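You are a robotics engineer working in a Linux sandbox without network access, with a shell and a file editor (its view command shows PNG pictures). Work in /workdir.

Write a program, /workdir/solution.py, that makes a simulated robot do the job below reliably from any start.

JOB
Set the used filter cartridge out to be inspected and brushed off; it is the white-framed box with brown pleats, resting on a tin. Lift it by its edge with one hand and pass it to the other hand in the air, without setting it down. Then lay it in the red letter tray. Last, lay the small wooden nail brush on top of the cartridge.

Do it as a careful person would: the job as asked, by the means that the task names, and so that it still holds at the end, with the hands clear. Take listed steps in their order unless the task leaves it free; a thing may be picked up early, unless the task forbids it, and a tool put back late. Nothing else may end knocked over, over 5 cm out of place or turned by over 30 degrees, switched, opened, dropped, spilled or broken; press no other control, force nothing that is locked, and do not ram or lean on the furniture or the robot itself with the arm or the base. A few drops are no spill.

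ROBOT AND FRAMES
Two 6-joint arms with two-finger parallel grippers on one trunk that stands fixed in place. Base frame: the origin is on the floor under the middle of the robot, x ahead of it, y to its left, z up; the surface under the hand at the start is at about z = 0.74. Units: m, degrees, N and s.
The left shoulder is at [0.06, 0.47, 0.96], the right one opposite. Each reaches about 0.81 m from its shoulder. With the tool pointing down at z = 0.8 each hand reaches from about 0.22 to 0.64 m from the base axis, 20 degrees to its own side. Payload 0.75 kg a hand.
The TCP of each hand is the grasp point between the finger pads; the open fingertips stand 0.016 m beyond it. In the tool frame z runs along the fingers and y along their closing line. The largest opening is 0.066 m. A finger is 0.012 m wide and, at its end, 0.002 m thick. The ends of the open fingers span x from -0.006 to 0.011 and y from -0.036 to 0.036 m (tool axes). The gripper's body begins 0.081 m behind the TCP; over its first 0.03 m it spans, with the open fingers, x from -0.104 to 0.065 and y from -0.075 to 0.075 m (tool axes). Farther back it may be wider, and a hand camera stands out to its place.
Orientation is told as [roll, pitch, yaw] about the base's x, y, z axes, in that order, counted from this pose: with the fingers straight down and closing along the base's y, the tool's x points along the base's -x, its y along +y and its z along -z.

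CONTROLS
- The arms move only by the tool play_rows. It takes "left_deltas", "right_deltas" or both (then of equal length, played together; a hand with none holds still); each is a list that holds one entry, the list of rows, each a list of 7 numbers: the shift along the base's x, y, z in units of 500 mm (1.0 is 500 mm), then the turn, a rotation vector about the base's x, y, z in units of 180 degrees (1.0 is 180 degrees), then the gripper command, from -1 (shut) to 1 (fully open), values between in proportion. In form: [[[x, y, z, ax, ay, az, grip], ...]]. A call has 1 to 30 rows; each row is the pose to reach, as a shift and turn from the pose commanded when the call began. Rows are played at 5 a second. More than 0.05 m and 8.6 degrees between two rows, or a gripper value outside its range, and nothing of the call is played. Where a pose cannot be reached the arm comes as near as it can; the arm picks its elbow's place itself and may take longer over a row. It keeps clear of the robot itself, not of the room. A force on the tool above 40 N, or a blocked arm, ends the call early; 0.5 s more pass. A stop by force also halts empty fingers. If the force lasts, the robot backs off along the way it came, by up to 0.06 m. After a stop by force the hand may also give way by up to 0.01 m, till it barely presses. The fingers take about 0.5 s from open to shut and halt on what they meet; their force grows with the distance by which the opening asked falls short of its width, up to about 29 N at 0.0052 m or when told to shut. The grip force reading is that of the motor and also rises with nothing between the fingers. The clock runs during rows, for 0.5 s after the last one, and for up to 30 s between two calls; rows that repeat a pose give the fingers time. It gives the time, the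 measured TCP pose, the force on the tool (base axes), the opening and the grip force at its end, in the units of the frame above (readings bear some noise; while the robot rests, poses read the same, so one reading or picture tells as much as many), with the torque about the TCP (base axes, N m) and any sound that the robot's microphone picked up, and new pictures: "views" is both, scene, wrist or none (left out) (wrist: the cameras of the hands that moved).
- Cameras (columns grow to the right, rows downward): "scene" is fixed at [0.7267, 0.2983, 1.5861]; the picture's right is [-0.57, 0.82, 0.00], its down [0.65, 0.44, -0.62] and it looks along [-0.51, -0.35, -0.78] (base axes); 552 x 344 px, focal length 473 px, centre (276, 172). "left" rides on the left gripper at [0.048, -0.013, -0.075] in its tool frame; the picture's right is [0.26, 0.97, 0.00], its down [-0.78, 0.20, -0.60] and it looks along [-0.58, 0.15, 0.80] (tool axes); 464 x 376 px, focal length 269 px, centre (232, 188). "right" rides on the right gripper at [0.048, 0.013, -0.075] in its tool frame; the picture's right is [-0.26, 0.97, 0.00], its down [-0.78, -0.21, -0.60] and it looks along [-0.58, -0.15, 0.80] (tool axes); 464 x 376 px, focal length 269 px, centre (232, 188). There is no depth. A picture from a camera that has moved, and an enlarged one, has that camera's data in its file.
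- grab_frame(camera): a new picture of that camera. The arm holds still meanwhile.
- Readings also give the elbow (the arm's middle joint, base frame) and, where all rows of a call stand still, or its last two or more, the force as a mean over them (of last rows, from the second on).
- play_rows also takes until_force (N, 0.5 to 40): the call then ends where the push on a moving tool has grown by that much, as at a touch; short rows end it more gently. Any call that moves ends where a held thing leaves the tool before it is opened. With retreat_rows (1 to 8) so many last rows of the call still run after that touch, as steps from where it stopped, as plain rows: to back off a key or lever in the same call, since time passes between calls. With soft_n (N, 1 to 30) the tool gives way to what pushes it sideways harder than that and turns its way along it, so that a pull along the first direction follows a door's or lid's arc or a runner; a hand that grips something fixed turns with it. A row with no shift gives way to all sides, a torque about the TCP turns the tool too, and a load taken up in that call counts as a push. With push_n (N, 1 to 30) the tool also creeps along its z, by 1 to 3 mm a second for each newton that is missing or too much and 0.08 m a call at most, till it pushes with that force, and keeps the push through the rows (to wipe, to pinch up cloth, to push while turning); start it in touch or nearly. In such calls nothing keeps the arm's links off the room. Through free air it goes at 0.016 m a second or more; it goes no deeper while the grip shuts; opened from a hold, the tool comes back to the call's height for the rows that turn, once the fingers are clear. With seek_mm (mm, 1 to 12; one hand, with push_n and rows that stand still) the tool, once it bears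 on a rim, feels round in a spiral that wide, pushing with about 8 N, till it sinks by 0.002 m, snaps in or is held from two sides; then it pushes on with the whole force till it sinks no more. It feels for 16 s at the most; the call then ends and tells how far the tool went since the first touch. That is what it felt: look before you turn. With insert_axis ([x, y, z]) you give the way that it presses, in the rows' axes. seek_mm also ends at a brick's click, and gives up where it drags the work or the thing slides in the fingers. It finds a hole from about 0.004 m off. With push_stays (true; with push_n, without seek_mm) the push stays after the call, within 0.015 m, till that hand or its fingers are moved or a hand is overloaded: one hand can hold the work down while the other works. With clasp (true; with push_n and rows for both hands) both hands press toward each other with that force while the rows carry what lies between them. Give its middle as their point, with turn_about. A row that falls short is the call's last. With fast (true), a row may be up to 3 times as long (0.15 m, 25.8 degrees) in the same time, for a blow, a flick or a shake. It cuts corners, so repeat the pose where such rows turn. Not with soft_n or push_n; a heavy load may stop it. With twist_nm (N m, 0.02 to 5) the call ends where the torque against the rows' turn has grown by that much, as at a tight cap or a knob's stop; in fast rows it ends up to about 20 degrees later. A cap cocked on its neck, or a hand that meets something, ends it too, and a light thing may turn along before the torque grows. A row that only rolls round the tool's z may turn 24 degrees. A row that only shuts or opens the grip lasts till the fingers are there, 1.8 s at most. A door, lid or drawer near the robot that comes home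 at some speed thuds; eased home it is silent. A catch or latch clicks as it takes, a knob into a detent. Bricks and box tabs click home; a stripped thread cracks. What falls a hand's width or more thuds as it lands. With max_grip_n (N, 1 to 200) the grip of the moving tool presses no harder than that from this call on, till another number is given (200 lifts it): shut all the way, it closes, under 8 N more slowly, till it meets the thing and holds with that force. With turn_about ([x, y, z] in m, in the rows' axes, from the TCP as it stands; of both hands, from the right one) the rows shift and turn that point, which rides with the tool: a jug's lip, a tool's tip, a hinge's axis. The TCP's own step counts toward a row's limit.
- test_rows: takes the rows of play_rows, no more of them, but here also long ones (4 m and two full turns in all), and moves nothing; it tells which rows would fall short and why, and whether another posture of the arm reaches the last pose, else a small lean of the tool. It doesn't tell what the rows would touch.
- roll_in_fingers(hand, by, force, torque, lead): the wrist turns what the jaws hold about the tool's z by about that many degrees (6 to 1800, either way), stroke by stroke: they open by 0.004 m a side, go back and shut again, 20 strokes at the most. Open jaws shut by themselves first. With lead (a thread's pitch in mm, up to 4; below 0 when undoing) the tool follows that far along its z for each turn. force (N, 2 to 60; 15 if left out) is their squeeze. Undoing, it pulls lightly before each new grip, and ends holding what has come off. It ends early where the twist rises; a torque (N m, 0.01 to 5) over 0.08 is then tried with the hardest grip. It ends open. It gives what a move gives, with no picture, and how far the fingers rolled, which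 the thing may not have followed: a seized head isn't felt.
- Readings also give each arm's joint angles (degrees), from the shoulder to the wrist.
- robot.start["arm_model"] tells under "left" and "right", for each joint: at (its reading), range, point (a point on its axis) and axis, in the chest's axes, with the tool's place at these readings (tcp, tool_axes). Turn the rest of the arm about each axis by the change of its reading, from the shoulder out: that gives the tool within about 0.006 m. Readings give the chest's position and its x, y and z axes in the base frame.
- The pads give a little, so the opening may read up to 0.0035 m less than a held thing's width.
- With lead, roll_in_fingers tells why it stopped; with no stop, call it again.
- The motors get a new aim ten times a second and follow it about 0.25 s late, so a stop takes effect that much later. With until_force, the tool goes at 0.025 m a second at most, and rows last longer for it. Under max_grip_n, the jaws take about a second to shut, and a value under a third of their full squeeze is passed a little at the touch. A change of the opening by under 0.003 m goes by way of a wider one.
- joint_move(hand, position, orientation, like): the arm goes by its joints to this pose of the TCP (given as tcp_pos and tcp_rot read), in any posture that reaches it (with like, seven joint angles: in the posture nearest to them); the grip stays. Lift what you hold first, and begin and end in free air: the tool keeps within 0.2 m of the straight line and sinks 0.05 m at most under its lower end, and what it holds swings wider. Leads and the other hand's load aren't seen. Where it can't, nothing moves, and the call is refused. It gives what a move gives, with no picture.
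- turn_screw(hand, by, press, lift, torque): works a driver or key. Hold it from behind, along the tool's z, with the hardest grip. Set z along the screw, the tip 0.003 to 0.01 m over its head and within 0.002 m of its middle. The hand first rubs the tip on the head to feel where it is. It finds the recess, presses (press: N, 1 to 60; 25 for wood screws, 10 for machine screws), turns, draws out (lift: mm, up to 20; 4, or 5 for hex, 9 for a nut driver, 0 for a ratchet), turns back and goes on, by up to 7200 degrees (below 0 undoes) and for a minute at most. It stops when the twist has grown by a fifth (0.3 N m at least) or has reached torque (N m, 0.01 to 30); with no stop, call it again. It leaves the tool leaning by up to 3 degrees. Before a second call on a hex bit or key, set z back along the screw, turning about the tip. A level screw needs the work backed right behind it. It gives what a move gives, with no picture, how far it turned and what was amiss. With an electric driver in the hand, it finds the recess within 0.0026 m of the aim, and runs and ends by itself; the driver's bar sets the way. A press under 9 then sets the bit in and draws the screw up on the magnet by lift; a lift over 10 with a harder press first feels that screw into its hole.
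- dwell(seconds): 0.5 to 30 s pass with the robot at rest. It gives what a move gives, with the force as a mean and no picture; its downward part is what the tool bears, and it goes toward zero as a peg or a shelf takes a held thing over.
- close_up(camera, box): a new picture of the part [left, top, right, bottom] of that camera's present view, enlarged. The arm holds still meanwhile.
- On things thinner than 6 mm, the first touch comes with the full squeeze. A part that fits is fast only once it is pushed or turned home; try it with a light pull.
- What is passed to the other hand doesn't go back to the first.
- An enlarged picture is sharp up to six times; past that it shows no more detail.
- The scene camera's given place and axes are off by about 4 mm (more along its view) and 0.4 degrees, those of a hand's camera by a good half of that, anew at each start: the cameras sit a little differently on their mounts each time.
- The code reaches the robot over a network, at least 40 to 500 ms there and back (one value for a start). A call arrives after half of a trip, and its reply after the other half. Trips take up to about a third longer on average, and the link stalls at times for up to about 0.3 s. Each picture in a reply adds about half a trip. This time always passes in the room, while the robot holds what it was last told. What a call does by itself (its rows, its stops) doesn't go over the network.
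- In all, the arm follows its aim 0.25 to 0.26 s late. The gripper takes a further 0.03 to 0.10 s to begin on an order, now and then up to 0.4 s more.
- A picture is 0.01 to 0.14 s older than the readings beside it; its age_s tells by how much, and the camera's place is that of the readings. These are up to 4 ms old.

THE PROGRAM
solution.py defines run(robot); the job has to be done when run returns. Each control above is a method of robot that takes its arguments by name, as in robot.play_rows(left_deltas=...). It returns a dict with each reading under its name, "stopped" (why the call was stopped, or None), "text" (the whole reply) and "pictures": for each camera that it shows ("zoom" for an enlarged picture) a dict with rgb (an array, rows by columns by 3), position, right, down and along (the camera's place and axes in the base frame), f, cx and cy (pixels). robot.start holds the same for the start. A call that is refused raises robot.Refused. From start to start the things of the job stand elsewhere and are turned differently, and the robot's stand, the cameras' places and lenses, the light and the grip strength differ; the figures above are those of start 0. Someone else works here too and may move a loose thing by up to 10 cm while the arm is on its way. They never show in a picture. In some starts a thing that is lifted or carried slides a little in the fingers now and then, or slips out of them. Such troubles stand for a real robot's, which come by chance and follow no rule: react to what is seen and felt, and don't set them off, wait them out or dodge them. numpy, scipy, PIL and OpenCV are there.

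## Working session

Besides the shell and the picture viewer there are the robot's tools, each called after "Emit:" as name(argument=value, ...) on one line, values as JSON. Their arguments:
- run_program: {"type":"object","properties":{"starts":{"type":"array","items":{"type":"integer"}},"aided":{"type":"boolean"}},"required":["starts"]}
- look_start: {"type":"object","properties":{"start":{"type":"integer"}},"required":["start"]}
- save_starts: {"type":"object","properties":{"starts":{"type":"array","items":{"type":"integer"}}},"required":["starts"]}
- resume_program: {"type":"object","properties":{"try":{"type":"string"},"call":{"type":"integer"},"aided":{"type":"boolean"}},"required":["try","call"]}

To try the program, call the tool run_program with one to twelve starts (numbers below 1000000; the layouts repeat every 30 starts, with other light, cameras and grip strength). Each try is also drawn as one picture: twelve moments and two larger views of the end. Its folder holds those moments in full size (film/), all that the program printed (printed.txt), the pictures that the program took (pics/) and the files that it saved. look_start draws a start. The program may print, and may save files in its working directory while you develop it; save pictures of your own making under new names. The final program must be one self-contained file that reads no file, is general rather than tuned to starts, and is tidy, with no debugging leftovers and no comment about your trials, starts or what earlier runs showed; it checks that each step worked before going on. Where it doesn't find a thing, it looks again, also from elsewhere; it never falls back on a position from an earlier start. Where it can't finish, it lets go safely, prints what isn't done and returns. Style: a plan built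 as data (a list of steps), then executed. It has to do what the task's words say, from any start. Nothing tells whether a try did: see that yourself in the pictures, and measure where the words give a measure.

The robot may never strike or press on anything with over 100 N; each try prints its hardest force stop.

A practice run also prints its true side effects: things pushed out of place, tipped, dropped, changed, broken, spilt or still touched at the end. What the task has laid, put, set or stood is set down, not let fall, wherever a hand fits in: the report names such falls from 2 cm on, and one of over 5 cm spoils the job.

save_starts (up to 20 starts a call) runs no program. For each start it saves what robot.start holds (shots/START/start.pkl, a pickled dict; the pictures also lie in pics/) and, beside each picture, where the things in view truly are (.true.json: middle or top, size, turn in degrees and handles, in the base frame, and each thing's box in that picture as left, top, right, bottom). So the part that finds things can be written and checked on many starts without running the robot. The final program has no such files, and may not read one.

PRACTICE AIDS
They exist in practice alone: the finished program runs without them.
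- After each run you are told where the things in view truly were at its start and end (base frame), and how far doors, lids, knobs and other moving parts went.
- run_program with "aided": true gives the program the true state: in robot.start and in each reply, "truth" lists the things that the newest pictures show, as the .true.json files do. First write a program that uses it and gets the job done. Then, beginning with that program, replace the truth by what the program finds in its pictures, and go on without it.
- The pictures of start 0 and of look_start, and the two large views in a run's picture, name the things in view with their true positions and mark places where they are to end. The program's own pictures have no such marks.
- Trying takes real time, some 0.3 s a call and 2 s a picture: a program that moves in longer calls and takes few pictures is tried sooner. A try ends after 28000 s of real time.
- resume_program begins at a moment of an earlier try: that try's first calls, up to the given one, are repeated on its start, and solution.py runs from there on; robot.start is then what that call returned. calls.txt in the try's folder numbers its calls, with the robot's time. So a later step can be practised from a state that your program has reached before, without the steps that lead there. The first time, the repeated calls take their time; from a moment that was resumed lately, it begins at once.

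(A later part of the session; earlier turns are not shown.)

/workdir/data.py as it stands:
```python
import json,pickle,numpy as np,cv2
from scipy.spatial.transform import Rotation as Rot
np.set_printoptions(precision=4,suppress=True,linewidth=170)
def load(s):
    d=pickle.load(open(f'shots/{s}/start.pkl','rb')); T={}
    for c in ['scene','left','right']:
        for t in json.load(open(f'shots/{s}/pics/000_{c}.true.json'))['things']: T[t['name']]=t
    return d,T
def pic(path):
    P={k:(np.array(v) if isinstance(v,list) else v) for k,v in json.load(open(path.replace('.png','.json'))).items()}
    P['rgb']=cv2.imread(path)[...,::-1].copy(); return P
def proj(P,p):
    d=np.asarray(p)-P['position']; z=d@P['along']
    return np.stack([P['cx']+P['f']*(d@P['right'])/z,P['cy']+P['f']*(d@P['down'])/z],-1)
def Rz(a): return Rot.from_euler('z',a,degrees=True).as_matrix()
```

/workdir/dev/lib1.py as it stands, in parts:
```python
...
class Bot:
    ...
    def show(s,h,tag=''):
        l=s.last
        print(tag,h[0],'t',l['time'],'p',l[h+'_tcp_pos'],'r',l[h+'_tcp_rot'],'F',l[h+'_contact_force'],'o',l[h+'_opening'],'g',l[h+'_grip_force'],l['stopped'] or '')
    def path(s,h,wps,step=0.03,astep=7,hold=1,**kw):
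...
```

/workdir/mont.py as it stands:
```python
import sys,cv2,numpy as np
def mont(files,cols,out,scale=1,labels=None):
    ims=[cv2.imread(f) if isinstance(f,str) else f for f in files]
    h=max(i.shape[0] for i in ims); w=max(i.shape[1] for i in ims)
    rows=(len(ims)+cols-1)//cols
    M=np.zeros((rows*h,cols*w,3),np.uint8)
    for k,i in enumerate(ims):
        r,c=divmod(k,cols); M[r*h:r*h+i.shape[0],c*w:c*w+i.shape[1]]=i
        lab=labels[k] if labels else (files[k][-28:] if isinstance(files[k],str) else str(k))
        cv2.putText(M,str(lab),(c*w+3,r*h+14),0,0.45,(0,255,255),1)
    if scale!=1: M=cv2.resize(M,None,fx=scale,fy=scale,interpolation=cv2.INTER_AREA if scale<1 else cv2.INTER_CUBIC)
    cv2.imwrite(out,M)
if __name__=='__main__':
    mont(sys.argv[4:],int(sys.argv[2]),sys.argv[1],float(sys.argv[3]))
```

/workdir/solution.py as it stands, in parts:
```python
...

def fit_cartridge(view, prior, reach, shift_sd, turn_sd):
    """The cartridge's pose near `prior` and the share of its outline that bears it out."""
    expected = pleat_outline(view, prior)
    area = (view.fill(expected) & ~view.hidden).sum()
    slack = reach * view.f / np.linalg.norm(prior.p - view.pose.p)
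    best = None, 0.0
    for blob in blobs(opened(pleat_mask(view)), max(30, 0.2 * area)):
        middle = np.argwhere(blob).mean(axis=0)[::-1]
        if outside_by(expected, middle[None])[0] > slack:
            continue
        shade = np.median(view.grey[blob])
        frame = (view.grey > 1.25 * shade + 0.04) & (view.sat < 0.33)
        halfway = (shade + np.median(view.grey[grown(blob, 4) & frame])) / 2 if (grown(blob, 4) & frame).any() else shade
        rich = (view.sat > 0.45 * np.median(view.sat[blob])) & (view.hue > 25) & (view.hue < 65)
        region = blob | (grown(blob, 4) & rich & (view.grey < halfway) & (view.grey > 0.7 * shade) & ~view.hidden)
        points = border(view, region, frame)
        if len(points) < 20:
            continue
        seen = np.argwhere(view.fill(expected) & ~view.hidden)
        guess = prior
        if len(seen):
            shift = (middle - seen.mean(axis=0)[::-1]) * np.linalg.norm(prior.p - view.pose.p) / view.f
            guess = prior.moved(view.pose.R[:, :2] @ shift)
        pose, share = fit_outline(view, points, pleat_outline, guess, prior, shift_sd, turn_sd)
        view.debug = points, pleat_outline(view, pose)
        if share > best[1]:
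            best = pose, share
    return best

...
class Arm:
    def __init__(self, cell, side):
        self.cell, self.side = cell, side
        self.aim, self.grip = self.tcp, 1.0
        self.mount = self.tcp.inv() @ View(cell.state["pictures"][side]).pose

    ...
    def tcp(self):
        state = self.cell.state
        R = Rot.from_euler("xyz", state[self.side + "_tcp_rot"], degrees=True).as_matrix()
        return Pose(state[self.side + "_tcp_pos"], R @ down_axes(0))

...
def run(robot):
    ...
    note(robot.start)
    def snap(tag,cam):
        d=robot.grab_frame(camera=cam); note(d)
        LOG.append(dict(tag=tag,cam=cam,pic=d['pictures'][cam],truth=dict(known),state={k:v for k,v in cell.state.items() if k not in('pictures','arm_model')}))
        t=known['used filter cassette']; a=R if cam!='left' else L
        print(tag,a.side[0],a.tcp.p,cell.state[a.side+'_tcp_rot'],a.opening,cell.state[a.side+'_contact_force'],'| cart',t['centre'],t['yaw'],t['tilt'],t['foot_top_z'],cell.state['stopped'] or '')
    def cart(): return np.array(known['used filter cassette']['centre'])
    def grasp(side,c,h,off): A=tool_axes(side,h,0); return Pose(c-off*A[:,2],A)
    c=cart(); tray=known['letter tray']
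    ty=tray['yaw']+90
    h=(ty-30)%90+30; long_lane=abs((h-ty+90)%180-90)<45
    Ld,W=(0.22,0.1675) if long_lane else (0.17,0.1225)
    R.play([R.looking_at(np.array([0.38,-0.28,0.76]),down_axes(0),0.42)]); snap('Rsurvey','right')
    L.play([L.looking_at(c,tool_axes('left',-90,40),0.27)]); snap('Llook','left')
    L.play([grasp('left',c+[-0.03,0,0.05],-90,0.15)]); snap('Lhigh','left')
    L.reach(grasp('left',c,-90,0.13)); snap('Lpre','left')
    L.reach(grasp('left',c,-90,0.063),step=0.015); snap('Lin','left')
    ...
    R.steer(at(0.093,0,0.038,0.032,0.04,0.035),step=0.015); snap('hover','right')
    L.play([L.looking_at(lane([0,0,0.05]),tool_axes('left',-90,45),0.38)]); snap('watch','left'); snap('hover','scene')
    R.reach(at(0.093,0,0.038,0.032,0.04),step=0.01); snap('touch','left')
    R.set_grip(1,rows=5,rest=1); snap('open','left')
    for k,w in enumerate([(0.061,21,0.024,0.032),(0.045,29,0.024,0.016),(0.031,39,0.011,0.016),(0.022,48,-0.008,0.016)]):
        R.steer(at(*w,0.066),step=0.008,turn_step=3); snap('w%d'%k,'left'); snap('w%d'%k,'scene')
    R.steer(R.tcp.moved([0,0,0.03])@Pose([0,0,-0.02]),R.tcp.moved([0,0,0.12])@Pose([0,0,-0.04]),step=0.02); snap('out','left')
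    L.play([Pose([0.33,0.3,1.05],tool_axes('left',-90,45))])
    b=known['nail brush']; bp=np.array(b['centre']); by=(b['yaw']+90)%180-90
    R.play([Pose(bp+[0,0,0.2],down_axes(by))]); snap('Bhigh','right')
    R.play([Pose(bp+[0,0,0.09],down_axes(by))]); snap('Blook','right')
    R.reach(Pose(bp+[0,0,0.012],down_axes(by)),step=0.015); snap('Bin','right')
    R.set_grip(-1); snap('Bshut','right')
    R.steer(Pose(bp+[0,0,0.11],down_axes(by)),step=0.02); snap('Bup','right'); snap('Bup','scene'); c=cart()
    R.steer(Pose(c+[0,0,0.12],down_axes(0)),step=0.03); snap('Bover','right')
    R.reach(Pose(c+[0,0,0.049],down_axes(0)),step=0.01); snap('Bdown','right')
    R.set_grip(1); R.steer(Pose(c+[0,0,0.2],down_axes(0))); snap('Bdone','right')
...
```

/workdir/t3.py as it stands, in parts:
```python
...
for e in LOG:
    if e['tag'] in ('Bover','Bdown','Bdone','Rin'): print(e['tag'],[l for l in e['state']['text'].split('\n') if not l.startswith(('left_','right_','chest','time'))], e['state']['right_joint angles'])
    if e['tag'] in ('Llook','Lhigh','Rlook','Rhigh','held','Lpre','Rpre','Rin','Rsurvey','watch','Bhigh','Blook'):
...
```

View /workdir/v/a.png

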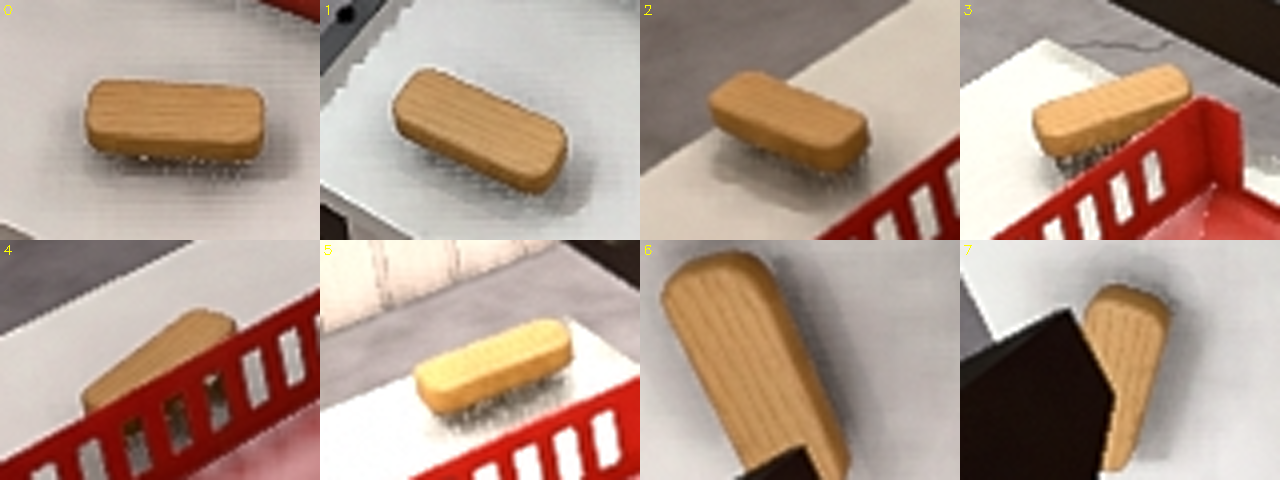

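```bash
cd /workdir; mkdir -p src; cat > src/1_geometry.py <<'E'
"""Pass the filter cartridge from the left hand to the right, lay it in the tray, and lay the brush on it.

The arms are soft and their readings are a few degrees off, so each grasp and each set-down is
steered by what a hand camera sees just before it.
"""
from collections import namedtuple

import cv2
import numpy as np
from scipy.optimize import least_squares
from scipy.spatial.transform import Rotation as Rot

UP = np.array([0.0, 0.0, 1.0])
TABLE_Z = 0.74
WORK_AREA = (0.1, 0.85, -0.7, 0.7)

# Sizes of the things. Each one's x axis runs along its length.
TIN_HEIGHT = 0.11
CARTRIDGE_HALF = np.array([0.110, 0.085, 0.020])
TRAY_HALF = np.array([0.1725, 0.1275])
TRAY_HEIGHT = 0.065
TRAY_FLOOR = 0.004
TRAY_WALL = 0.005
BRUSH_HALF = np.array([0.0475, 0.018, 0.017])

FINGER_TIP = 0.016
FULL_OPENING = 0.066
GRIP_DEPTH = 0.038


class Failed(Exception):
    """A step could not be done."""


# ---------------------------------------------------------------- geometry

def turn(axis, degrees):
    return Rot.from_rotvec(np.radians(degrees) * np.asarray(axis, float)).as_matrix()


def wrapped(angle, period):
    return (angle + period / 2) % period - period / 2


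class Pose:
    """A place p with axes R. Calling it takes points from its own frame to the outer one."""

    def __init__(self, p=(0, 0, 0), R=np.eye(3)):
        self.p, self.R = np.array(p, float), np.array(R, float)

    def __matmul__(self, other):
        return Pose(self.p + self.R @ other.p, self.R @ other.R)

    def __call__(self, points):
        return np.asarray(points, float) @ self.R.T + self.p

    def inv(self):
        return Pose(-self.R.T @ self.p, self.R.T)

    def moved(self, shift, rotvec=(0, 0, 0)):
        return Pose(self.p + shift, Rot.from_rotvec(rotvec).as_matrix() @ self.R)

    def rotvec_to(self, other):
        return Rot.from_matrix(other.R @ self.R.T).as_rotvec()

    def yaw(self):
        return np.degrees(np.arctan2(self.R[1, 0], self.R[0, 0]))

    def tilt(self):
        return np.degrees(np.arccos(np.clip(self.R[2, 2], -1, 1)))

    def levelled(self, z):
        return Pose([*self.p[:2], z], turn(UP, self.yaw()))


def side_axes(side, heading=0.0, dip=0.0):
    """Tool axes with one jaw above the other, pointing along heading and dip degrees below level."""
    R = turn(UP, heading) @ turn((0, 1, 0), dip)
    z, y = R[:, 0], R[:, 2] if side == "right" else -R[:, 2]
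    return np.c_[np.cross(y, z), y, z]


def down_axes(heading=0.0, lean=0.0):
    """Tool axes pointing down, or leaning out along heading, with the jaws closing across heading."""
    return turn(UP, heading) @ turn((0, 1, 0), -lean) @ np.diag([-1.0, 1.0, -1.0])


Edge = namedtuple("Edge", "frame depth half_length")


def edge_towards(cartridge, heading):
    """The side met along heading. Its frame is at the middle of that face, x inwards and z up."""
    way = turn(UP, heading)[:, 0]
    k = max(range(4), key=lambda k: (cartridge.R @ turn(UP, 90 * k))[:, 0] @ way)
    half_depth, half_length = CARTRIDGE_HALF[k % 2], CARTRIDGE_HALF[1 - k % 2]
    return Edge(Pose(R=turn(UP, 90 * k)) @ Pose([-half_depth, 0, 0]), 2 * half_depth, half_length)


def jaws_at(side, depth, above=0.0):
    """The tool in an edge's frame, with its fingertips `depth` past the face."""
    return Pose([depth - FINGER_TIP, 0, above], side_axes(side))


def rounded(a, b, radius, z):
    return np.array([(sx * (a - radius + radius * np.cos(t)), sy * (b - radius + radius * np.sin(t)), z)
                     for sx in (-1, 1) for sy in (-1, 1) for t in np.radians([0, 30, 60, 90])])


def hull(points):
    points = np.asarray(points, float)
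    return points[cv2.convexHull(points.astype(np.float32), returnPoints=False).ravel()]


def sides(polygon):
    """Run, outward normal and length of each side of a convex polygon."""
    run = np.roll(polygon, -1, axis=0) - polygon
    length = np.maximum(np.linalg.norm(run, axis=1), 1e-9)
    normal = np.c_[run[:, 1], -run[:, 0]] / length[:, None]
    normal *= np.sign(np.sum(normal * (polygon - polygon.mean(axis=0)), axis=1))[:, None]
    return run, normal, length


def outside_by(polygon, points):
    normal = sides(polygon)[1]
    return (points @ normal.T - np.sum(normal * polygon, axis=1)).max(axis=1)
E
cat > src/2_seeing.py <<'E'


# ---------------------------------------------------------------- seeing

# Where the open fingers stand in the left hand's picture; the right hand's is its mirror image.
OPEN_FINGERS = ([(-5, 98), (151, 95), (153, 137), (20, 380), (-5, 380)],
                [(318, 141), (470, 202), (470, 380), (336, 380), (301, 170)])
TRAY_POINTS = np.r_[rounded(*TRAY_HALF, 0.012, TRAY_HEIGHT), rounded(*(TRAY_HALF - 0.003), 0.012, 0.0)]
WOOD_POINTS = np.concatenate([rounded(*(BRUSH_HALF[:2] - inset), 0.012 - inset, z)
                              for inset, z in ((0.002, 0.001), (0.0, 0.004), (0.0, 0.014), (0.002, 0.017))])
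BORDER_STEP = 2.0


class View:
    """A white-balanced picture and its camera."""

    def __init__(self, picture, fingers_of=None):
        axes = np.array([picture["right"], picture["down"], picture["along"]], float).T
        self.pose = Pose(picture["position"], Rot.from_matrix(axes).as_matrix())
        self.f = picture["f"]
        self.centre = np.array([picture["cx"], picture["cy"]]) - 0.5
        smooth = cv2.GaussianBlur(np.asarray(picture["rgb"], np.float32) / 255, (0, 0), 0.7)
        self.picture, self.marks = picture, []  # dbg
        self.grey = smooth.mean(axis=2)
        self.white = float(np.percentile(self.grey, 95))
        low, high = smooth.min(axis=2), smooth.max(axis=2)
        pale = (self.grey > np.percentile(self.grey, 60)) & (low > 0.7 * high) & (high < 0.98)
        cast = np.median(smooth[pale], axis=0) if pale.sum() > 500 else np.ones(3, np.float32)
        self.colour = smooth * (cast.mean() / cast)
        hue, self.sat, val = cv2.split(cv2.cvtColor(self.colour, cv2.COLOR_RGB2HSV))
        self.hue, self.val = wrapped(hue, 360), val / max(self.white, 0.05)
        self.hidden = np.zeros(self.grey.shape, bool)
        for finger in OPEN_FINGERS if fingers_of else ():
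            self.hidden |= self.fill(np.array(finger))
        if fingers_of == "right":
            self.hidden = self.hidden[:, ::-1]

    def project(self, points):
        q = self.pose.inv()(points)
        return self.centre + self.f * q[..., :2] / np.maximum(q[..., 2:], 1e-3)

    def on_plane(self, pixels, z):
        rays = np.c_[(pixels - self.centre) / self.f, np.ones(len(pixels))] @ self.pose.R.T
        return self.pose.p + rays * (z - self.pose.p[2]) / np.minimum(rays[:, 2:], -1e-3)

    def pixels_per_metre(self, point):
        return self.f / np.linalg.norm(point - self.pose.p)

    def sample(self, image, pixels):
        grid = np.clip(pixels, -1e4, 1e4).astype(np.float32).reshape(len(pixels), -1, 2)
        return cv2.remap(image.astype(np.float32), grid, None, cv2.INTER_LINEAR).reshape(pixels.shape[:-1])

    def fill(self, polygon):
        mask = np.zeros(self.grey.shape, np.uint8)
        cv2.fillConvexPoly(mask, np.round(np.clip(polygon, -1e4, 1e4)).astype(np.int32), 1)
        return mask > 0

    def hue_within(self, low, high):
        return (self.hue > low) & (self.hue < high) & ~self.hidden

    def pleats(self):
        return self.hue_within(28, 58) & (self.sat > 0.3) & (self.val < 0.62) & (self.sat * self.val > 0.05)

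    def red(self):
        return self.hue_within(-20, 15) & (self.sat > 0.35) & (self.val > 0.15)

    def wood(self, least_value):
        return self.hue_within(22, 56) & (self.sat > 0.25) & (self.sat < 0.8) & (self.val > least_value)


def blobs(mask, least):
    count, labels, stats, _ = cv2.connectedComponentsWithStats(mask.astype(np.uint8), connectivity=4)
    return [labels == k for k in range(1, count) if stats[k, cv2.CC_STAT_AREA] >= least]


def opened(mask):
    return cv2.morphologyEx(mask.astype(np.uint8), cv2.MORPH_OPEN, np.ones((3, 3), np.uint8)) > 0


def grown(mask, by):
    return cv2.distanceTransform((~mask).astype(np.uint8), cv2.DIST_L2, 3) <= by


def pixels_of(mask):
    return np.argwhere(mask)[:, ::-1].astype(float)


def border(view, region, beyond):
    """Points on the region's convex outline that have pixels of the mask `beyond` just outside them."""
    corners = hull(pixels_of(region))
    polygon = hull(np.concatenate([corners + shift for shift in ((0.25, 0), (-0.25, 0), (0, 0.25), (0, -0.25))]))
    run, normal, length = sides(polygon)
    ends = np.cumsum(length)
    at = np.arange(0, ends[-1], BORDER_STEP)
    k = np.searchsorted(ends, at, side="right")
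    points = polygon[k] + run[k] * (1 - (ends[k] - at) / length[k])[:, None]
    clear = np.max([view.sample(beyond, points + out * normal[k]) for out in (1.5, 2.5, 3.5)], axis=0) > 0.5
    return points[clear & (view.sample(~view.hidden, points + 3 * normal[k]) > 0.9)]


def fit_outline(view, points, outline, prior, shift_sd, turn_sd, start=None, pivot=Pose()):
    """The pose whose outline runs through the points, and the share of that outline which they cover.

    The sds say how far it may be from the prior, in the axes of `pivot` on the thing.
    """
    if len(points) < 15:
        return None, 0.0
    sd = np.r_[np.broadcast_to(shift_sd, 3), np.radians(np.broadcast_to(turn_sd, 3))]
    base, back = prior @ pivot, pivot.inv()

    def pose_of(x):
        return base @ Pose().moved(x[:3] * sd[:3], x[3:] * sd[3:]) @ back

    def residual(x, scale):
        off = outside_by(outline(view, pose_of(x)), points) / scale
        return np.r_[0.5 * scale * np.sign(off) * np.sqrt(np.log1p(off ** 2)), x]

    x = np.r_[base.R.T @ ((start or prior).p - prior.p), 0, 0, 0] / sd
    for scale in (10.0, 3.0, 1.0):
        x = least_squares(residual, x, args=(scale,), max_nfev=20, ftol=1e-5).x
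    polygon = outline(view, pose_of(x))
    on_it = np.abs(outside_by(polygon, points)) < 2.0
    view.marks.append((points, polygon))  # dbg
    return pose_of(x), BORDER_STEP * on_it.sum() / sides(polygon)[2].sum()


def best_of(fits):
    return max(fits, key=lambda fit: fit[1], default=(None, 0.0))


def search_plane(view, mask, z, half, band):
    """The level rectangle at height z with most of the mask in it and least in a band round it."""
    cell = 0.005
    xs, ys = np.arange(*WORK_AREA[:2], cell), np.arange(*WORK_AREA[2:], cell)
    grid = np.stack([*np.meshgrid(xs, ys, indexing="ij"), np.full((len(xs), len(ys)), z)], -1)
    plan = view.sample(mask, view.project(grid))
    n = int((np.hypot(*half) + 1.5 * band) / cell)
    offsets = cell * np.stack(np.meshgrid(*[np.arange(-n, n + 1)] * 2, indexing="ij"), -1)
    fits = []
    for yaw in range(-90, 90, 5):
        beyond = (np.abs(offsets @ turn(UP, yaw)[:2, :2]) - half).max(axis=-1)
        inner, ring = beyond < 0, (beyond > cell) & (beyond < band)
        kernel = (inner / inner.sum() - ring / ring.sum()).astype(np.float32)
        match = cv2.filter2D(plan, -1, kernel, borderType=cv2.BORDER_CONSTANT)
        k = np.unravel_index(match.argmax(), match.shape)
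        fits.append((Pose(grid[k], turn(UP, yaw)), match[k]))
    return best_of(fits)


def pleat_outline(view, pose):
    """Near walls hide the pleats up to their rim; at the far walls the ridges, a little lower, show."""
    x, y, _ = pose.inv()(view.pose.p)
    corners = np.array([[-1, -1, 1], [1, -1, 1], [1, 1, 1], [-1, 1, 1]])
    rim, ridges = np.array([0.107, 0.082, 0.020]), np.array([0.105, 0.082, 0.0175])
    size = np.where(np.array([y < -rim[1], x > rim[0], y > rim[1], x < -rim[0]])[:, None], rim, ridges)
    starts, ends = (np.c_[view.project(pose(c * size)), np.ones(4)] for c in (corners, np.roll(corners, -1, axis=0)))
    lines = np.cross(starts, ends)
    meet = np.cross(lines, np.roll(lines, 1, axis=0))
    return meet[:, :2] / np.where(np.abs(meet[:, 2:]) < 1e-9, 1e-9, meet[:, 2:])


def fit_cartridge(view, prior, reach, shift_sd, turn_sd, pivot=None):
    """The cartridge within `reach` of the prior, from the outline of its pleats."""
    expected = pleat_outline(view, prior)
    shown = view.fill(expected) & ~view.hidden
    scale = view.pixels_per_metre(prior.p)
    fits = []
    for blob in blobs(opened(view.pleats()), max(30, 0.2 * shown.sum())):
        middle = pixels_of(blob).mean(axis=0)
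        shade = np.median(view.grey[blob])
        frame, fringe = (view.grey > 1.25 * shade + 0.04) & (view.sat < 0.33), grown(blob, 4)
        if outside_by(expected, middle[None])[0] > reach * scale or not (fringe & frame).any():
            continue
        dark = (view.grey > 0.7 * shade) & (view.grey < (shade + np.median(view.grey[fringe & frame])) / 2)
        region = blob | (fringe & dark & view.hue_within(25, 65) & (view.sat > 0.45 * np.median(view.sat[blob])))
        start = prior
        if pivot is None and shown.any():
            start = prior.moved(view.pose.R[:, :2] @ (middle - pixels_of(shown).mean(axis=0)) / scale)
        fits.append(fit_outline(view, border(view, region, frame), pleat_outline, prior, shift_sd, turn_sd,
                                start, pivot or Pose()))
    return best_of(fits)


def find_cartridge(view, base_z, loose):
    """The cartridge lying level on something at base_z. `loose` is for a camera of uncertain pose."""
    pose, match = search_plane(view, view.pleats(), base_z + 0.038, CARTRIDGE_HALF[:2] - 0.003, 0.03)
    if match < 0.3:
        return None, 0.0
    prior = pose.levelled(base_z + CARTRIDGE_HALF[2])
    return fit_cartridge(view, prior, 0.02, *(((0.04, 0.04, 0.02), (5, 5, 10)) if loose else
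                                              ((0.03, 0.03, 0.002), (0.3, 0.3, 10))))


def tray_outline(view, pose):
    return hull(view.project(pose(TRAY_POINTS)))


def fit_tray(view, prior, reach, shift_sd, turn_sd):
    red = view.red()
    expected = view.fill(tray_outline(view, prior))
    near = grown(expected, reach * view.pixels_per_metre(prior.p))
    parts = [blob for blob in blobs(red, max(30, 0.005 * expected.sum())) if near[blob].mean() > 0.8]
    if not parts:
        return None, 0.0
    region = np.any(parts, axis=0)
    points = border(view, region, ~red)
    if len(points):
        points = points[view.sample(grown(region, 2), points) > 0.5]
    return fit_outline(view, points, tray_outline, prior, shift_sd, turn_sd)


def find_tray(view, loose):
    pose, match = search_plane(view, view.red(), TABLE_Z + TRAY_HEIGHT / 2, TRAY_HALF + 0.012, 0.04)
    if match < 0.2:
        return None, 0.0
    return fit_tray(view, pose.levelled(TABLE_Z), 0.06, *(((0.05, 0.05, 0.02), (5, 5, 15)) if loose else
                                                          ((0.05, 0.05, 0.002), (0.3, 0.3, 15))))


def wood_outline(view, pose):
    return hull(view.project(pose(WOOD_POINTS)))


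def find_brush(view, base_z, loose, least_value=0.35):
    """The brush standing on something at base_z, from the outline of its wooden back."""
    wood = view.wood(least_value)
    fits = []
    for blob in blobs(opened(wood), 40):
        spots = view.on_plane(hull(pixels_of(blob)), base_z + 0.028)[:, :2]
        middle, size, angle = cv2.minAreaRect(spots.astype(np.float32))
        within = WORK_AREA[0] < middle[0] < WORK_AREA[1] and WORK_AREA[2] < middle[1] < WORK_AREA[3]
        if not (within and 0.055 < max(size) < 0.15 and 0.012 < min(size) < 0.075):
            continue
        prior = Pose([*middle, base_z + BRUSH_HALF[2]], turn(UP, angle + (90 if size[1] > size[0] else 0)))
        points = border(view, blob, ~wood & ~view.red())
        sds = ((0.03, 0.03, 0.015), (3, 3, 15)) if loose else ((0.02, 0.02, 0.002), (0.5, 0.5, 15))
        pose, share = fit_outline(view, points, wood_outline, prior, *sds)
        if pose and abs(pose.p[2] - prior.p[2]) < 0.035:
            fits.append((pose, share))
    return best_of(fits)


def face_lines(view, face, half_length, reach):
    """The lower and upper edge of a side face as two picture points each, and how clear they are.

    The picture is unrolled onto the face. The edges are two long lines, the cartridge's thickness
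    apart, with nothing between them but the pale frame and its label.
    """
    dz = 0.0004
    ts, zs = np.arange(0.008 - half_length, half_length - 0.008, 0.001), np.arange(-0.024 - reach, 0.024 + reach, dz)
    t, z = np.meshgrid(ts, zs)
    pixels = view.project(face(np.stack([0 * t, t, z], -1)))
    skip = view.hidden
    blue = blobs(opened((np.abs(view.hue + 150) < 30) & (view.sat > 0.45) & (view.val > 0.08)), 600)
    if blue:
        skip = skip | grown(view.fill(hull(pixels_of(max(blue, key=np.sum)))), 3)
    usable = cv2.erode((view.sample(~skip, pixels) > 0.99).astype(np.uint8), np.ones((5, 5), np.uint8), borderValue=0)
    if usable.any(axis=0).sum() < 30:
        return None, 0.0
    shades = cv2.blur(np.stack([view.sample(np.log(view.colour[..., c] + 0.03), pixels) for c in range(3)], -1), (5, 1))
    shades += 1.5 * (shades - shades.mean(axis=2, keepdims=True))
    step = np.linalg.norm(np.roll(shades, 2, axis=0) - np.roll(shades, -2, axis=0), axis=2)
    crest = step / (cv2.dilate(step, np.ones((7, 1), np.uint8)) + 1e-6)
    evidence = np.clip((step - 0.04) / 0.12, 0, 1) * crest ** 2 * usable

    span = ts[usable.any(axis=0)][[0, -1]]
    slopes = np.arange(-0.2, 0.2, 0.005)
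    columns = np.indices(t.shape, np.float32)[1]
    rows = [((z + slope * (t - span.mean()) - zs[0]) / dz).astype(np.float32) for slope in slopes]

    def summed(image):
        return np.array([cv2.remap(image.astype(np.float32), columns, r, cv2.INTER_LINEAR).sum(axis=1) for r in rows])

    count = summed(usable)
    score = summed(evidence) / (count + 15)
    pale = (summed(view.sample((view.sat < 0.3) & (view.val > 0.12), pixels) * usable) + 1) / (count + 1)
    peaks = np.argwhere((score == cv2.dilate(score, np.ones((5, 7), np.uint8))) & (score > 0.25))
    lines = sorted(map(tuple, peaks), key=lambda line: -score[line])[:25]
    pairs = []
    for low in lines:
        for high in lines:
            if 0.03 < (high[1] - low[1]) * dz < 0.053 and abs(slopes[high[0]] - slopes[low[0]]) < 0.07:
                between = np.arange(low[1] + 6, high[1] - 6)
                fan = np.round(np.interp(between, (low[1], high[1]), (low[0], high[0]))).astype(int)
                plain = (1 - score[fan, between].max()) * pale[fan, between].mean()
                pairs.append(((low, high), np.sqrt(score[low] * score[high]) * plain))
    pair, merit = best_of(pairs)
    if pair is None:
        return None, 0.0
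    return [view.project(face(np.c_[[0, 0], span, zs[k] + slopes[i] * (span - span.mean())])) for i, k in pair], merit


def fit_face(view, face, half_length, reach, yaw_sd):
    """A side face's distance, height, roll and yaw from its two long edges, or None."""
    lines, merit = face_lines(view, face, half_length, reach)
    view.merit, view.lines = merit, lines  # dbg
    if merit < 0.2:
        return None
    sd = np.array([0.02, 0.03, 0.15, np.radians(yaw_sd)])

    def pose_of(x):
        out, up, roll, yaw = x * sd
        return face @ Pose().moved([out, 0, up], [roll, 0, yaw])

    def residual(x):
        pose, off = pose_of(x), []
        rim = 0.003 if pose.inv()(view.pose.p)[2] > CARTRIDGE_HALF[2] else 0.0
        for points, inset, z in zip(lines, (0.0, rim), (-CARTRIDGE_HALF[2], CARTRIDGE_HALF[2])):
            a, b = view.project(pose([[inset, -0.04, z], [inset, 0.04, z]]))
            off += list((points - a) @ [a[1] - b[1], b[0] - a[0]] / np.linalg.norm(b - a))
        return np.r_[off, x]

    return pose_of(least_squares(residual, np.zeros(4)).x)
E
cat > src/3_moving.py <<'E'


# ---------------------------------------------------------------- moving

class Arm:
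    def __init__(self, job, side):
        self.job, self.side = job, side
        self.aim, self.grip = self.tcp, 1.0
        self.camera = self.tcp.inv() @ View(job.state["pictures"][side]).pose

    @property
    def tcp(self):
        R = Rot.from_euler("xyz", self.job.state[self.side + "_tcp_rot"], degrees=True).as_matrix()
        return Pose(self.job.state[self.side + "_tcp_pos"], R @ down_axes())

    @property
    def opening(self):
        return self.job.state[self.side + "_opening"]

    def play(self, *poses, grip=None, step=0.035, turn_step=7.0, rest=1):
        """Command a path through the poses, the grip changing evenly along it. False if it was cut short."""
        path, last = [], self.aim
        for pose in poses:
            shift, rotvec = pose.p - last.p, last.rotvec_to(pose)
            n = int(np.ceil(max(1, np.linalg.norm(shift) / step, np.degrees(np.linalg.norm(rotvec)) / turn_step)))
            path += [last.moved(shift * k / n, rotvec * k / n) for k in range(1, n + 1)]
            last = pose
        grips = np.linspace(self.grip, self.grip if grip is None else grip, len(path) + 1)[1:]
        todo = list(zip(path, grips)) + [(last, grips[-1])] * rest
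        while todo:
            batch, todo = todo[:30], todo[30:]
            rows = [[*((pose.p - self.aim.p) / 0.5), *(self.aim.rotvec_to(pose) / np.pi), g] for pose, g in batch]
            self.job.state = self.job.robot.play_rows(**{self.side + "_deltas": [np.array(rows).tolist()]})
            self.aim, self.grip = batch[-1]
            DBG.move(self)  # dbg
            if self.job.state["stopped"] or "out of reach" in self.job.state["text"]:
                self.aim = self.tcp
                return False
        return True

    def steer(self, *poses, **how):
        """Like play, but allowing for how far the soft joints now trail their command."""
        tcp = self.tcp
        lag = self.aim.p - tcp.p, tcp.rotvec_to(self.aim)
        return self.play(*[pose.moved(*lag) for pose in poses], **how)

    def reach(self, pose, within=0.002, tries=4, **how):
        """Steer until the readings are at the pose."""
        for _ in range(tries):
            if not self.steer(pose, **how):
                return False
            if np.linalg.norm(self.tcp.p - pose.p) < within:
                break
        return True

    def set_grip(self, grip, rows=1, rest=3):
        self.play(*[self.aim] * rows, grip=grip, rest=rest)

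    def look_at(self, point, axes, distance):
        self.play(Pose(point - axes @ self.camera([0, 0, distance]), axes))
        return self.view()

    def view(self, fingers=True):
        return View(self.job.picture(self.side), self.side if fingers else None)
E
cat > src/4_job.py <<'E'


# ---------------------------------------------------------------- the job

class Job:
    """The robot, its latest readings and what is known of the things."""

    def __init__(self, robot):
        self.robot, self.state = robot, robot.start
        self.left, self.right = Arm(self, "left"), Arm(self, "right")
        self.cartridge = self.tray = self.edge = None

    def picture(self, camera):
        return self.robot.grab_frame(camera=camera)["pictures"][camera]

    def scene(self):
        return View(self.picture("scene"))

    def search(self, name, finder, arm, spots):
        """Look for a thing in the scene picture, then with the hand's camera over each spot in turn."""
        view = self.scene()
        pose, share = finder(view, False)
        DBG.see("find " + name, view, pose, share, name)  # dbg
        for x, y in spots if share < 0.45 else ():
            view = arm.look_at(np.array([x, y, 0.8]), down_axes(), 0.4)
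            pose, share = finder(view, True)
            DBG.see("search " + name, view, pose, share, name)  # dbg
            if share >= 0.45:
                break
        if share < 0.45:
            raise Failed("the %s was not found" % name)
        return pose


def holds_cartridge(arm):
    return abs(arm.opening - 2 * CARTRIDGE_HALF[2]) < 0.007


def check_hold(arm):
    if not holds_cartridge(arm):
        raise Failed("the cartridge is no longer in the %s hand" % arm.side)


def locate_cartridge(job):
    base = TABLE_Z + TIN_HEIGHT
    pose = job.search("cartridge", lambda view, loose: find_cartridge(view, base, loose), job.left,
                      [(0.45, 0.15), (0.5, 0.32), (0.45, 0.0)])
    job.cartridge = pose.levelled(base + CARTRIDGE_HALF[2])


def locate_tray(job):
    job.tray = job.search("tray", find_tray, job.right, [(0.47, -0.15), (0.5, 0.0), (0.47, -0.3)]).levelled(TABLE_Z)


def lane_of(tray):
    """The tray's axis along which the right hand comes in: a frame on its floor, and its half length."""
    heading = (tray.yaw() - 30) % 90 + 30
    lengthwise = abs(wrapped(heading - tray.yaw(), 180)) < 45
    return Pose([0, 0, TRAY_FLOOR], turn(UP, heading - tray.yaw())), lengthwise


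def line_up(arm, face, edge):
    """From a little above, where the pleats show how the cartridge leans, line the tool up with the face."""
    stance = jaws_at(arm.side, -0.065, 0.035)
    for _ in range(5):
        arm.reach(face @ stance, within=0.006, tries=2, step=0.025)
        view = arm.view()
        seen = fit_face(view, face, edge.half_length, 0.045, 6)
        DBG.face("line up", view, face, seen, arm)  # dbg
        if seen is None:
            return None
        whole, share = None, 0.0
        if seen.inv()(view.pose.p)[2] > 0.035:
            whole, share = fit_cartridge(view, seen @ edge.frame.inv(), 0.02, (0.002, 0.02, 0.001), (1, 6, 3), edge.frame)
        if share > 0.3:
            seen = whole @ edge.frame
        DBG.face("lean %.2f" % share, view, face, seen, arm)  # dbg
        face, goal = seen, seen @ stance
        if share > 0.3 and np.linalg.norm(goal.p - arm.tcp.p) < 0.012:
            break
    return face


def slide_on(arm, face, edge):
    """Slide the open jaws over the edge in stages, centring them on it at each."""
    for depth in (-0.025, 0.01, GRIP_DEPTH):
        for _ in range(4):
            if not arm.reach(face @ jaws_at(arm.side, depth), step=0.012):
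                return False
            view = arm.view()
            seen = fit_face(view, face, edge.half_length, 0.015, 1.5)
            DBG.face("slide %.3f" % depth, view, face, seen, arm)  # dbg
            if seen is None:
                if depth < 0:
                    return False
                break
            face = seen
            ahead, _, above = face.inv()(arm.tcp.p) - jaws_at(arm.side, depth).p
            if abs(above) < 0.003 and abs(ahead) < 0.006:
                break
    return True


def take_by_edge(arm, cartridge, heading):
    """Shut the arm's jaws on the edge that it meets along heading; returns that edge."""
    for attempt in range(3):
        if attempt:
            view = arm.look_at(cartridge.p, side_axes(arm.side, heading, 40), 0.3)
            seen, share = fit_cartridge(view, cartridge, 0.12, 0.05, 10)
            DBG.see("look", view, seen, share, "cartridge")  # dbg
            if share < 0.4:
                continue
            cartridge = seen.levelled(seen.p[2])
        edge = edge_towards(cartridge, heading)
        face = cartridge @ edge.frame
        arm.play(face @ jaws_at(arm.side, -0.08, 0.08))
        face = line_up(arm, face, edge)
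        if face is None:
            continue
        if slide_on(arm, face, edge):
            arm.set_grip(-1)
            DBG.note("shut", arm)  # dbg
            if holds_cartridge(arm):
                return edge
            arm.set_grip(1)
        arm.steer(arm.tcp @ Pose([0, 0, -0.08]), step=0.015)
    raise Failed("the %s hand could not take the cartridge by its edge" % arm.side)


def lift_cartridge(job):
    left = job.left
    job.edge = take_by_edge(left, job.cartridge, -90)
    left.steer(left.tcp.moved(0.11 * UP), step=0.015)
    DBG.note("lifted", left)  # dbg
    check_hold(left)


def pass_cartridge(job):
    left, right = job.left, job.right
    # The right hand takes the side that lets it lay the cartridge lengthwise in the tray.
    opposite = lane_of(job.tray)[1] == (job.edge.half_length < job.edge.depth / 2)
    middle, heading = ([0.38, 0.0, 0.97], 90) if opposite else ([0.34, 0.0, 0.98], 135)
    right.play(Pose([0.36, -0.27, 1.06], side_axes("right", 90, 30)))
    face = Pose(middle, turn(UP, -heading)) @ Pose([-job.edge.depth / 2, 0, 0])
    left.reach(face @ jaws_at("left", GRIP_DEPTH), within=0.005, tries=2, step=0.025)
    DBG.note("offered", left)  # dbg
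    check_hold(left)
    job.edge = take_by_edge(right, face @ job.edge.frame.inv(), heading)
    left.set_grip(1)
    left.steer(left.tcp @ Pose([0, 0, -0.09]), step=0.02)
    DBG.note("passed", right)  # dbg
    check_hold(right)
    left.play(Pose([0.33, 0.26, 1.06], side_axes("left", -90, 45)))


def grip_depth(arm, edge, depth):
    """How far the fingertips now reach past the held edge."""
    view = arm.view(fingers=False)
    face = arm.tcp @ jaws_at(arm.side, depth).inv()
    seen = fit_face(view, face, edge.half_length, 0.008, 6)
    DBG.face("in hand", view, face, seen, arm)  # dbg
    return depth if seen is None else seen.inv()(arm.tcp.p)[0] + FINGER_TIP


class Lowering:
    """Tool poses, in the lane's frame, for standing the cartridge on its far edge and easing it down.

    The gripper is too tall to reach the tray's floor level, so the cartridge comes in tilted. Then
    the jaws open, and the near edge rides down on the lower finger as that steepens and draws out.
    """

    def __init__(self, length, half_lane, depth):
        self.length, self.half_lane, self.depth = length, half_lane, depth
        self.last_gap = min(2 * half_lane - length - 0.059, 0.045)
        self.first_gap = max(self.last_gap, 0.032)

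    def pose(self, height, steeper, under, gap, opening=FULL_OPENING):
        """Near edge at `height`, the finger `steeper` than the cartridge and `under` it by so much."""
        tilt = np.arcsin(height / self.length)
        axes = side_axes("right", 0, np.degrees(tilt) + steeper)
        near_edge = np.array([self.half_lane - gap - self.length * np.cos(tilt), 0, height])
        return Pose(near_edge + (under - FINGER_TIP) * axes[:, 2] + opening / 2 * axes[:, 1], axes)

    def gripped(self, lift):
        return self.pose(0.093, 0, self.depth, self.first_gap, 2 * CARTRIDGE_HALF[2]).moved(lift * UP)

    def release(self):
        under = min(self.depth, 0.024)
        return [self.pose(0.061, 21, under, self.first_gap), self.pose(0.045, 29, under, self.last_gap),
                self.pose(0.031, 39, 0.011, self.last_gap), self.pose(0.022, 48, -0.008, self.last_gap)]


def lay_cartridge(job):
    left, right, edge = job.left, job.right, job.edge
    locate_tray(job)
    tray = job.tray
    lengthwise = edge.half_length < edge.depth / 2
    heading = wrapped(tray.yaw() + (0 if lengthwise else 90) - 90, 180) + 90
    lane = Pose([0, 0, TRAY_FLOOR], turn(UP, heading - tray.yaw()))
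    half_lane = TRAY_HALF[0 if lengthwise else 1] - TRAY_WALL
    lowering = Lowering(edge.depth, half_lane, grip_depth(right, edge, GRIP_DEPTH))
    right.steer(tray @ lane @ lowering.gripped(0.12), step=0.025, turn_step=5)
    check_hold(right)
    left.look_at(tray.p + 0.08 * UP, side_axes("left", -90, 50), 0.4)

    # `tool` is where the right tool is seen to be, in the lane's frame.
    tool = lowering.gripped(0.12)
    seen_tray = tray

    def to_readings(goal):
        axes = (tray @ lane).R
        return right.tcp.moved(axes @ (goal.p - tool.p), axes @ tool.rotvec_to(goal))

    def go(goal, **how):
        nonlocal tool
        before, axes = right.tcp, (tray @ lane).R
        right.reach(to_readings(goal), **how)
        tool = tool.moved(axes.T @ (right.tcp.p - before.p), axes.T @ before.rotvec_to(right.tcp))

    for lift in (0.085, 0.03, -0.002, None):
        check_hold(right)
        view = left.view()
        hold = edge.frame @ jaws_at("right", lowering.depth)
        seen_tray, share = fit_tray(view, seen_tray, 0.1, (0.05, 0.05, 0.02), (5, 5, 10))
        DBG.see("watch tray", view, seen_tray, share, "tray")  # dbg
        cartridge, share2 = fit_cartridge(view, seen_tray @ lane @ tool @ hold.inv(), 0.1, 0.04, 8)
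        DBG.rel("watch", view, seen_tray, cartridge, share2)  # dbg
        tool = (seen_tray @ lane).inv() @ cartridge @ hold
        if lift is not None:
            go(lowering.gripped(lift), step=0.012)
            lowering = Lowering(edge.depth, half_lane, grip_depth(right, edge, lowering.depth))
    right.set_grip(1, rows=5, rest=1)
    DBG.note("open", right, True)  # dbg
    for goal in lowering.release():
        go(goal, step=0.008, turn_step=3, within=0.003, tries=3)
        DBG.note("release", right, True)  # dbg
    right.steer(right.tcp.moved(0.03 * UP) @ Pose([0, 0, -0.02]), right.tcp.moved(0.13 * UP) @ Pose([0, 0, -0.04]), step=0.02)
    view = left.view()
    cartridge, share = fit_cartridge(view, seen_tray @ lane @ Pose([half_lane - lowering.last_gap - edge.depth, 0, 0.02]) @ edge.frame.inv(), 0.05, 0.03, 8)
    DBG.rel("laid", view, seen_tray, cartridge, share)  # dbg
    job.cartridge = tray @ seen_tray.inv() @ cartridge
    left.play(Pose([0.33, 0.3, 1.06], side_axes("left", -90, 45)))


def take_brush(job):
    right = job.right
    for _ in range(5):
        brush = job.search("brush", lambda view, loose: find_brush(view, TABLE_Z, loose), right,
                           [(0.42, -0.37), (0.52, -0.45), (0.45, -0.2)])
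        heading = wrapped(brush.yaw() - 10, 180) + 10
        grasp = Pose([*brush.p[:2], TABLE_Z + 0.028], down_axes(heading))
        right.play(grasp.moved(0.16 * UP))
        for height in (0.09, 0.045, 0.0):
            right.reach(grasp.moved(height * UP), step=0.015)
            view = right.view()
            seen, share = find_brush(view, grasp.p[2] - 0.028, True)
            DBG.see("brush %.2f" % height, view, seen, share, "brush", right)  # dbg
            if share < 0.3 or np.linalg.norm(seen.p[:2] - grasp.p[:2]) > 0.035:
                break
            grasp = Pose(seen.p + 0.011 * UP, down_axes(heading + wrapped(seen.yaw() - heading, 180)))
        else:
            right.set_grip(-1)
            right.steer(right.tcp.moved(0.12 * UP), step=0.02)
            DBG.note("brush up", right, True)  # dbg
            if right.opening > 0.028:
                return
            right.set_grip(1)
        right.steer(right.tcp.moved(0.12 * UP), step=0.03)
    raise Failed("the brush could not be picked up")


def lay_brush(job):
    right = job.right
    spot = Pose(job.cartridge.p + 0.048 * UP, down_axes(45))
    right.steer(spot.moved(0.08 * UP), step=0.03)
    view = right.view(False); DBG.see("over", view, None, 0, "cartridge")  # dbg
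    right.reach(spot, step=0.01)
    DBG.note("brush down", right, True)  # dbg
    view = right.view(False); DBG.see("down", view, None, 0, "cartridge")  # dbg
    right.set_grip(1)
    right.steer(spot.moved(0.12 * UP))
    view = right.look_at(job.cartridge.p, down_axes(20), 0.33)
    DBG.see("final", view, None, 0, "cartridge")  # dbg


Step = namedtuple("Step", "name action")

PLAN = [
    Step("find the tray", locate_tray),
    Step("find the cartridge", locate_cartridge),
    Step("lift the cartridge by its edge with the left hand", lift_cartridge),
    Step("pass the cartridge to the right hand", pass_cartridge),
    Step("lay the cartridge in the tray", lay_cartridge),
    Step("pick up the brush", take_brush),
    Step("lay the brush on the cartridge", lay_brush),
]


def run(robot):
    robot = DBG.wrap(robot)  # dbg
    job = Job(robot)
    for k, step in enumerate(PLAN):
        try:
            step.action(job)
        except Failed as reason:
            print("Stopped: %s. Not done: %s." % (reason, "; ".join(rest.name for rest in PLAN[k:])))
            return
    print("Done.")
E
cat > src/dbg.py <<'E'


import pickle as _pickle
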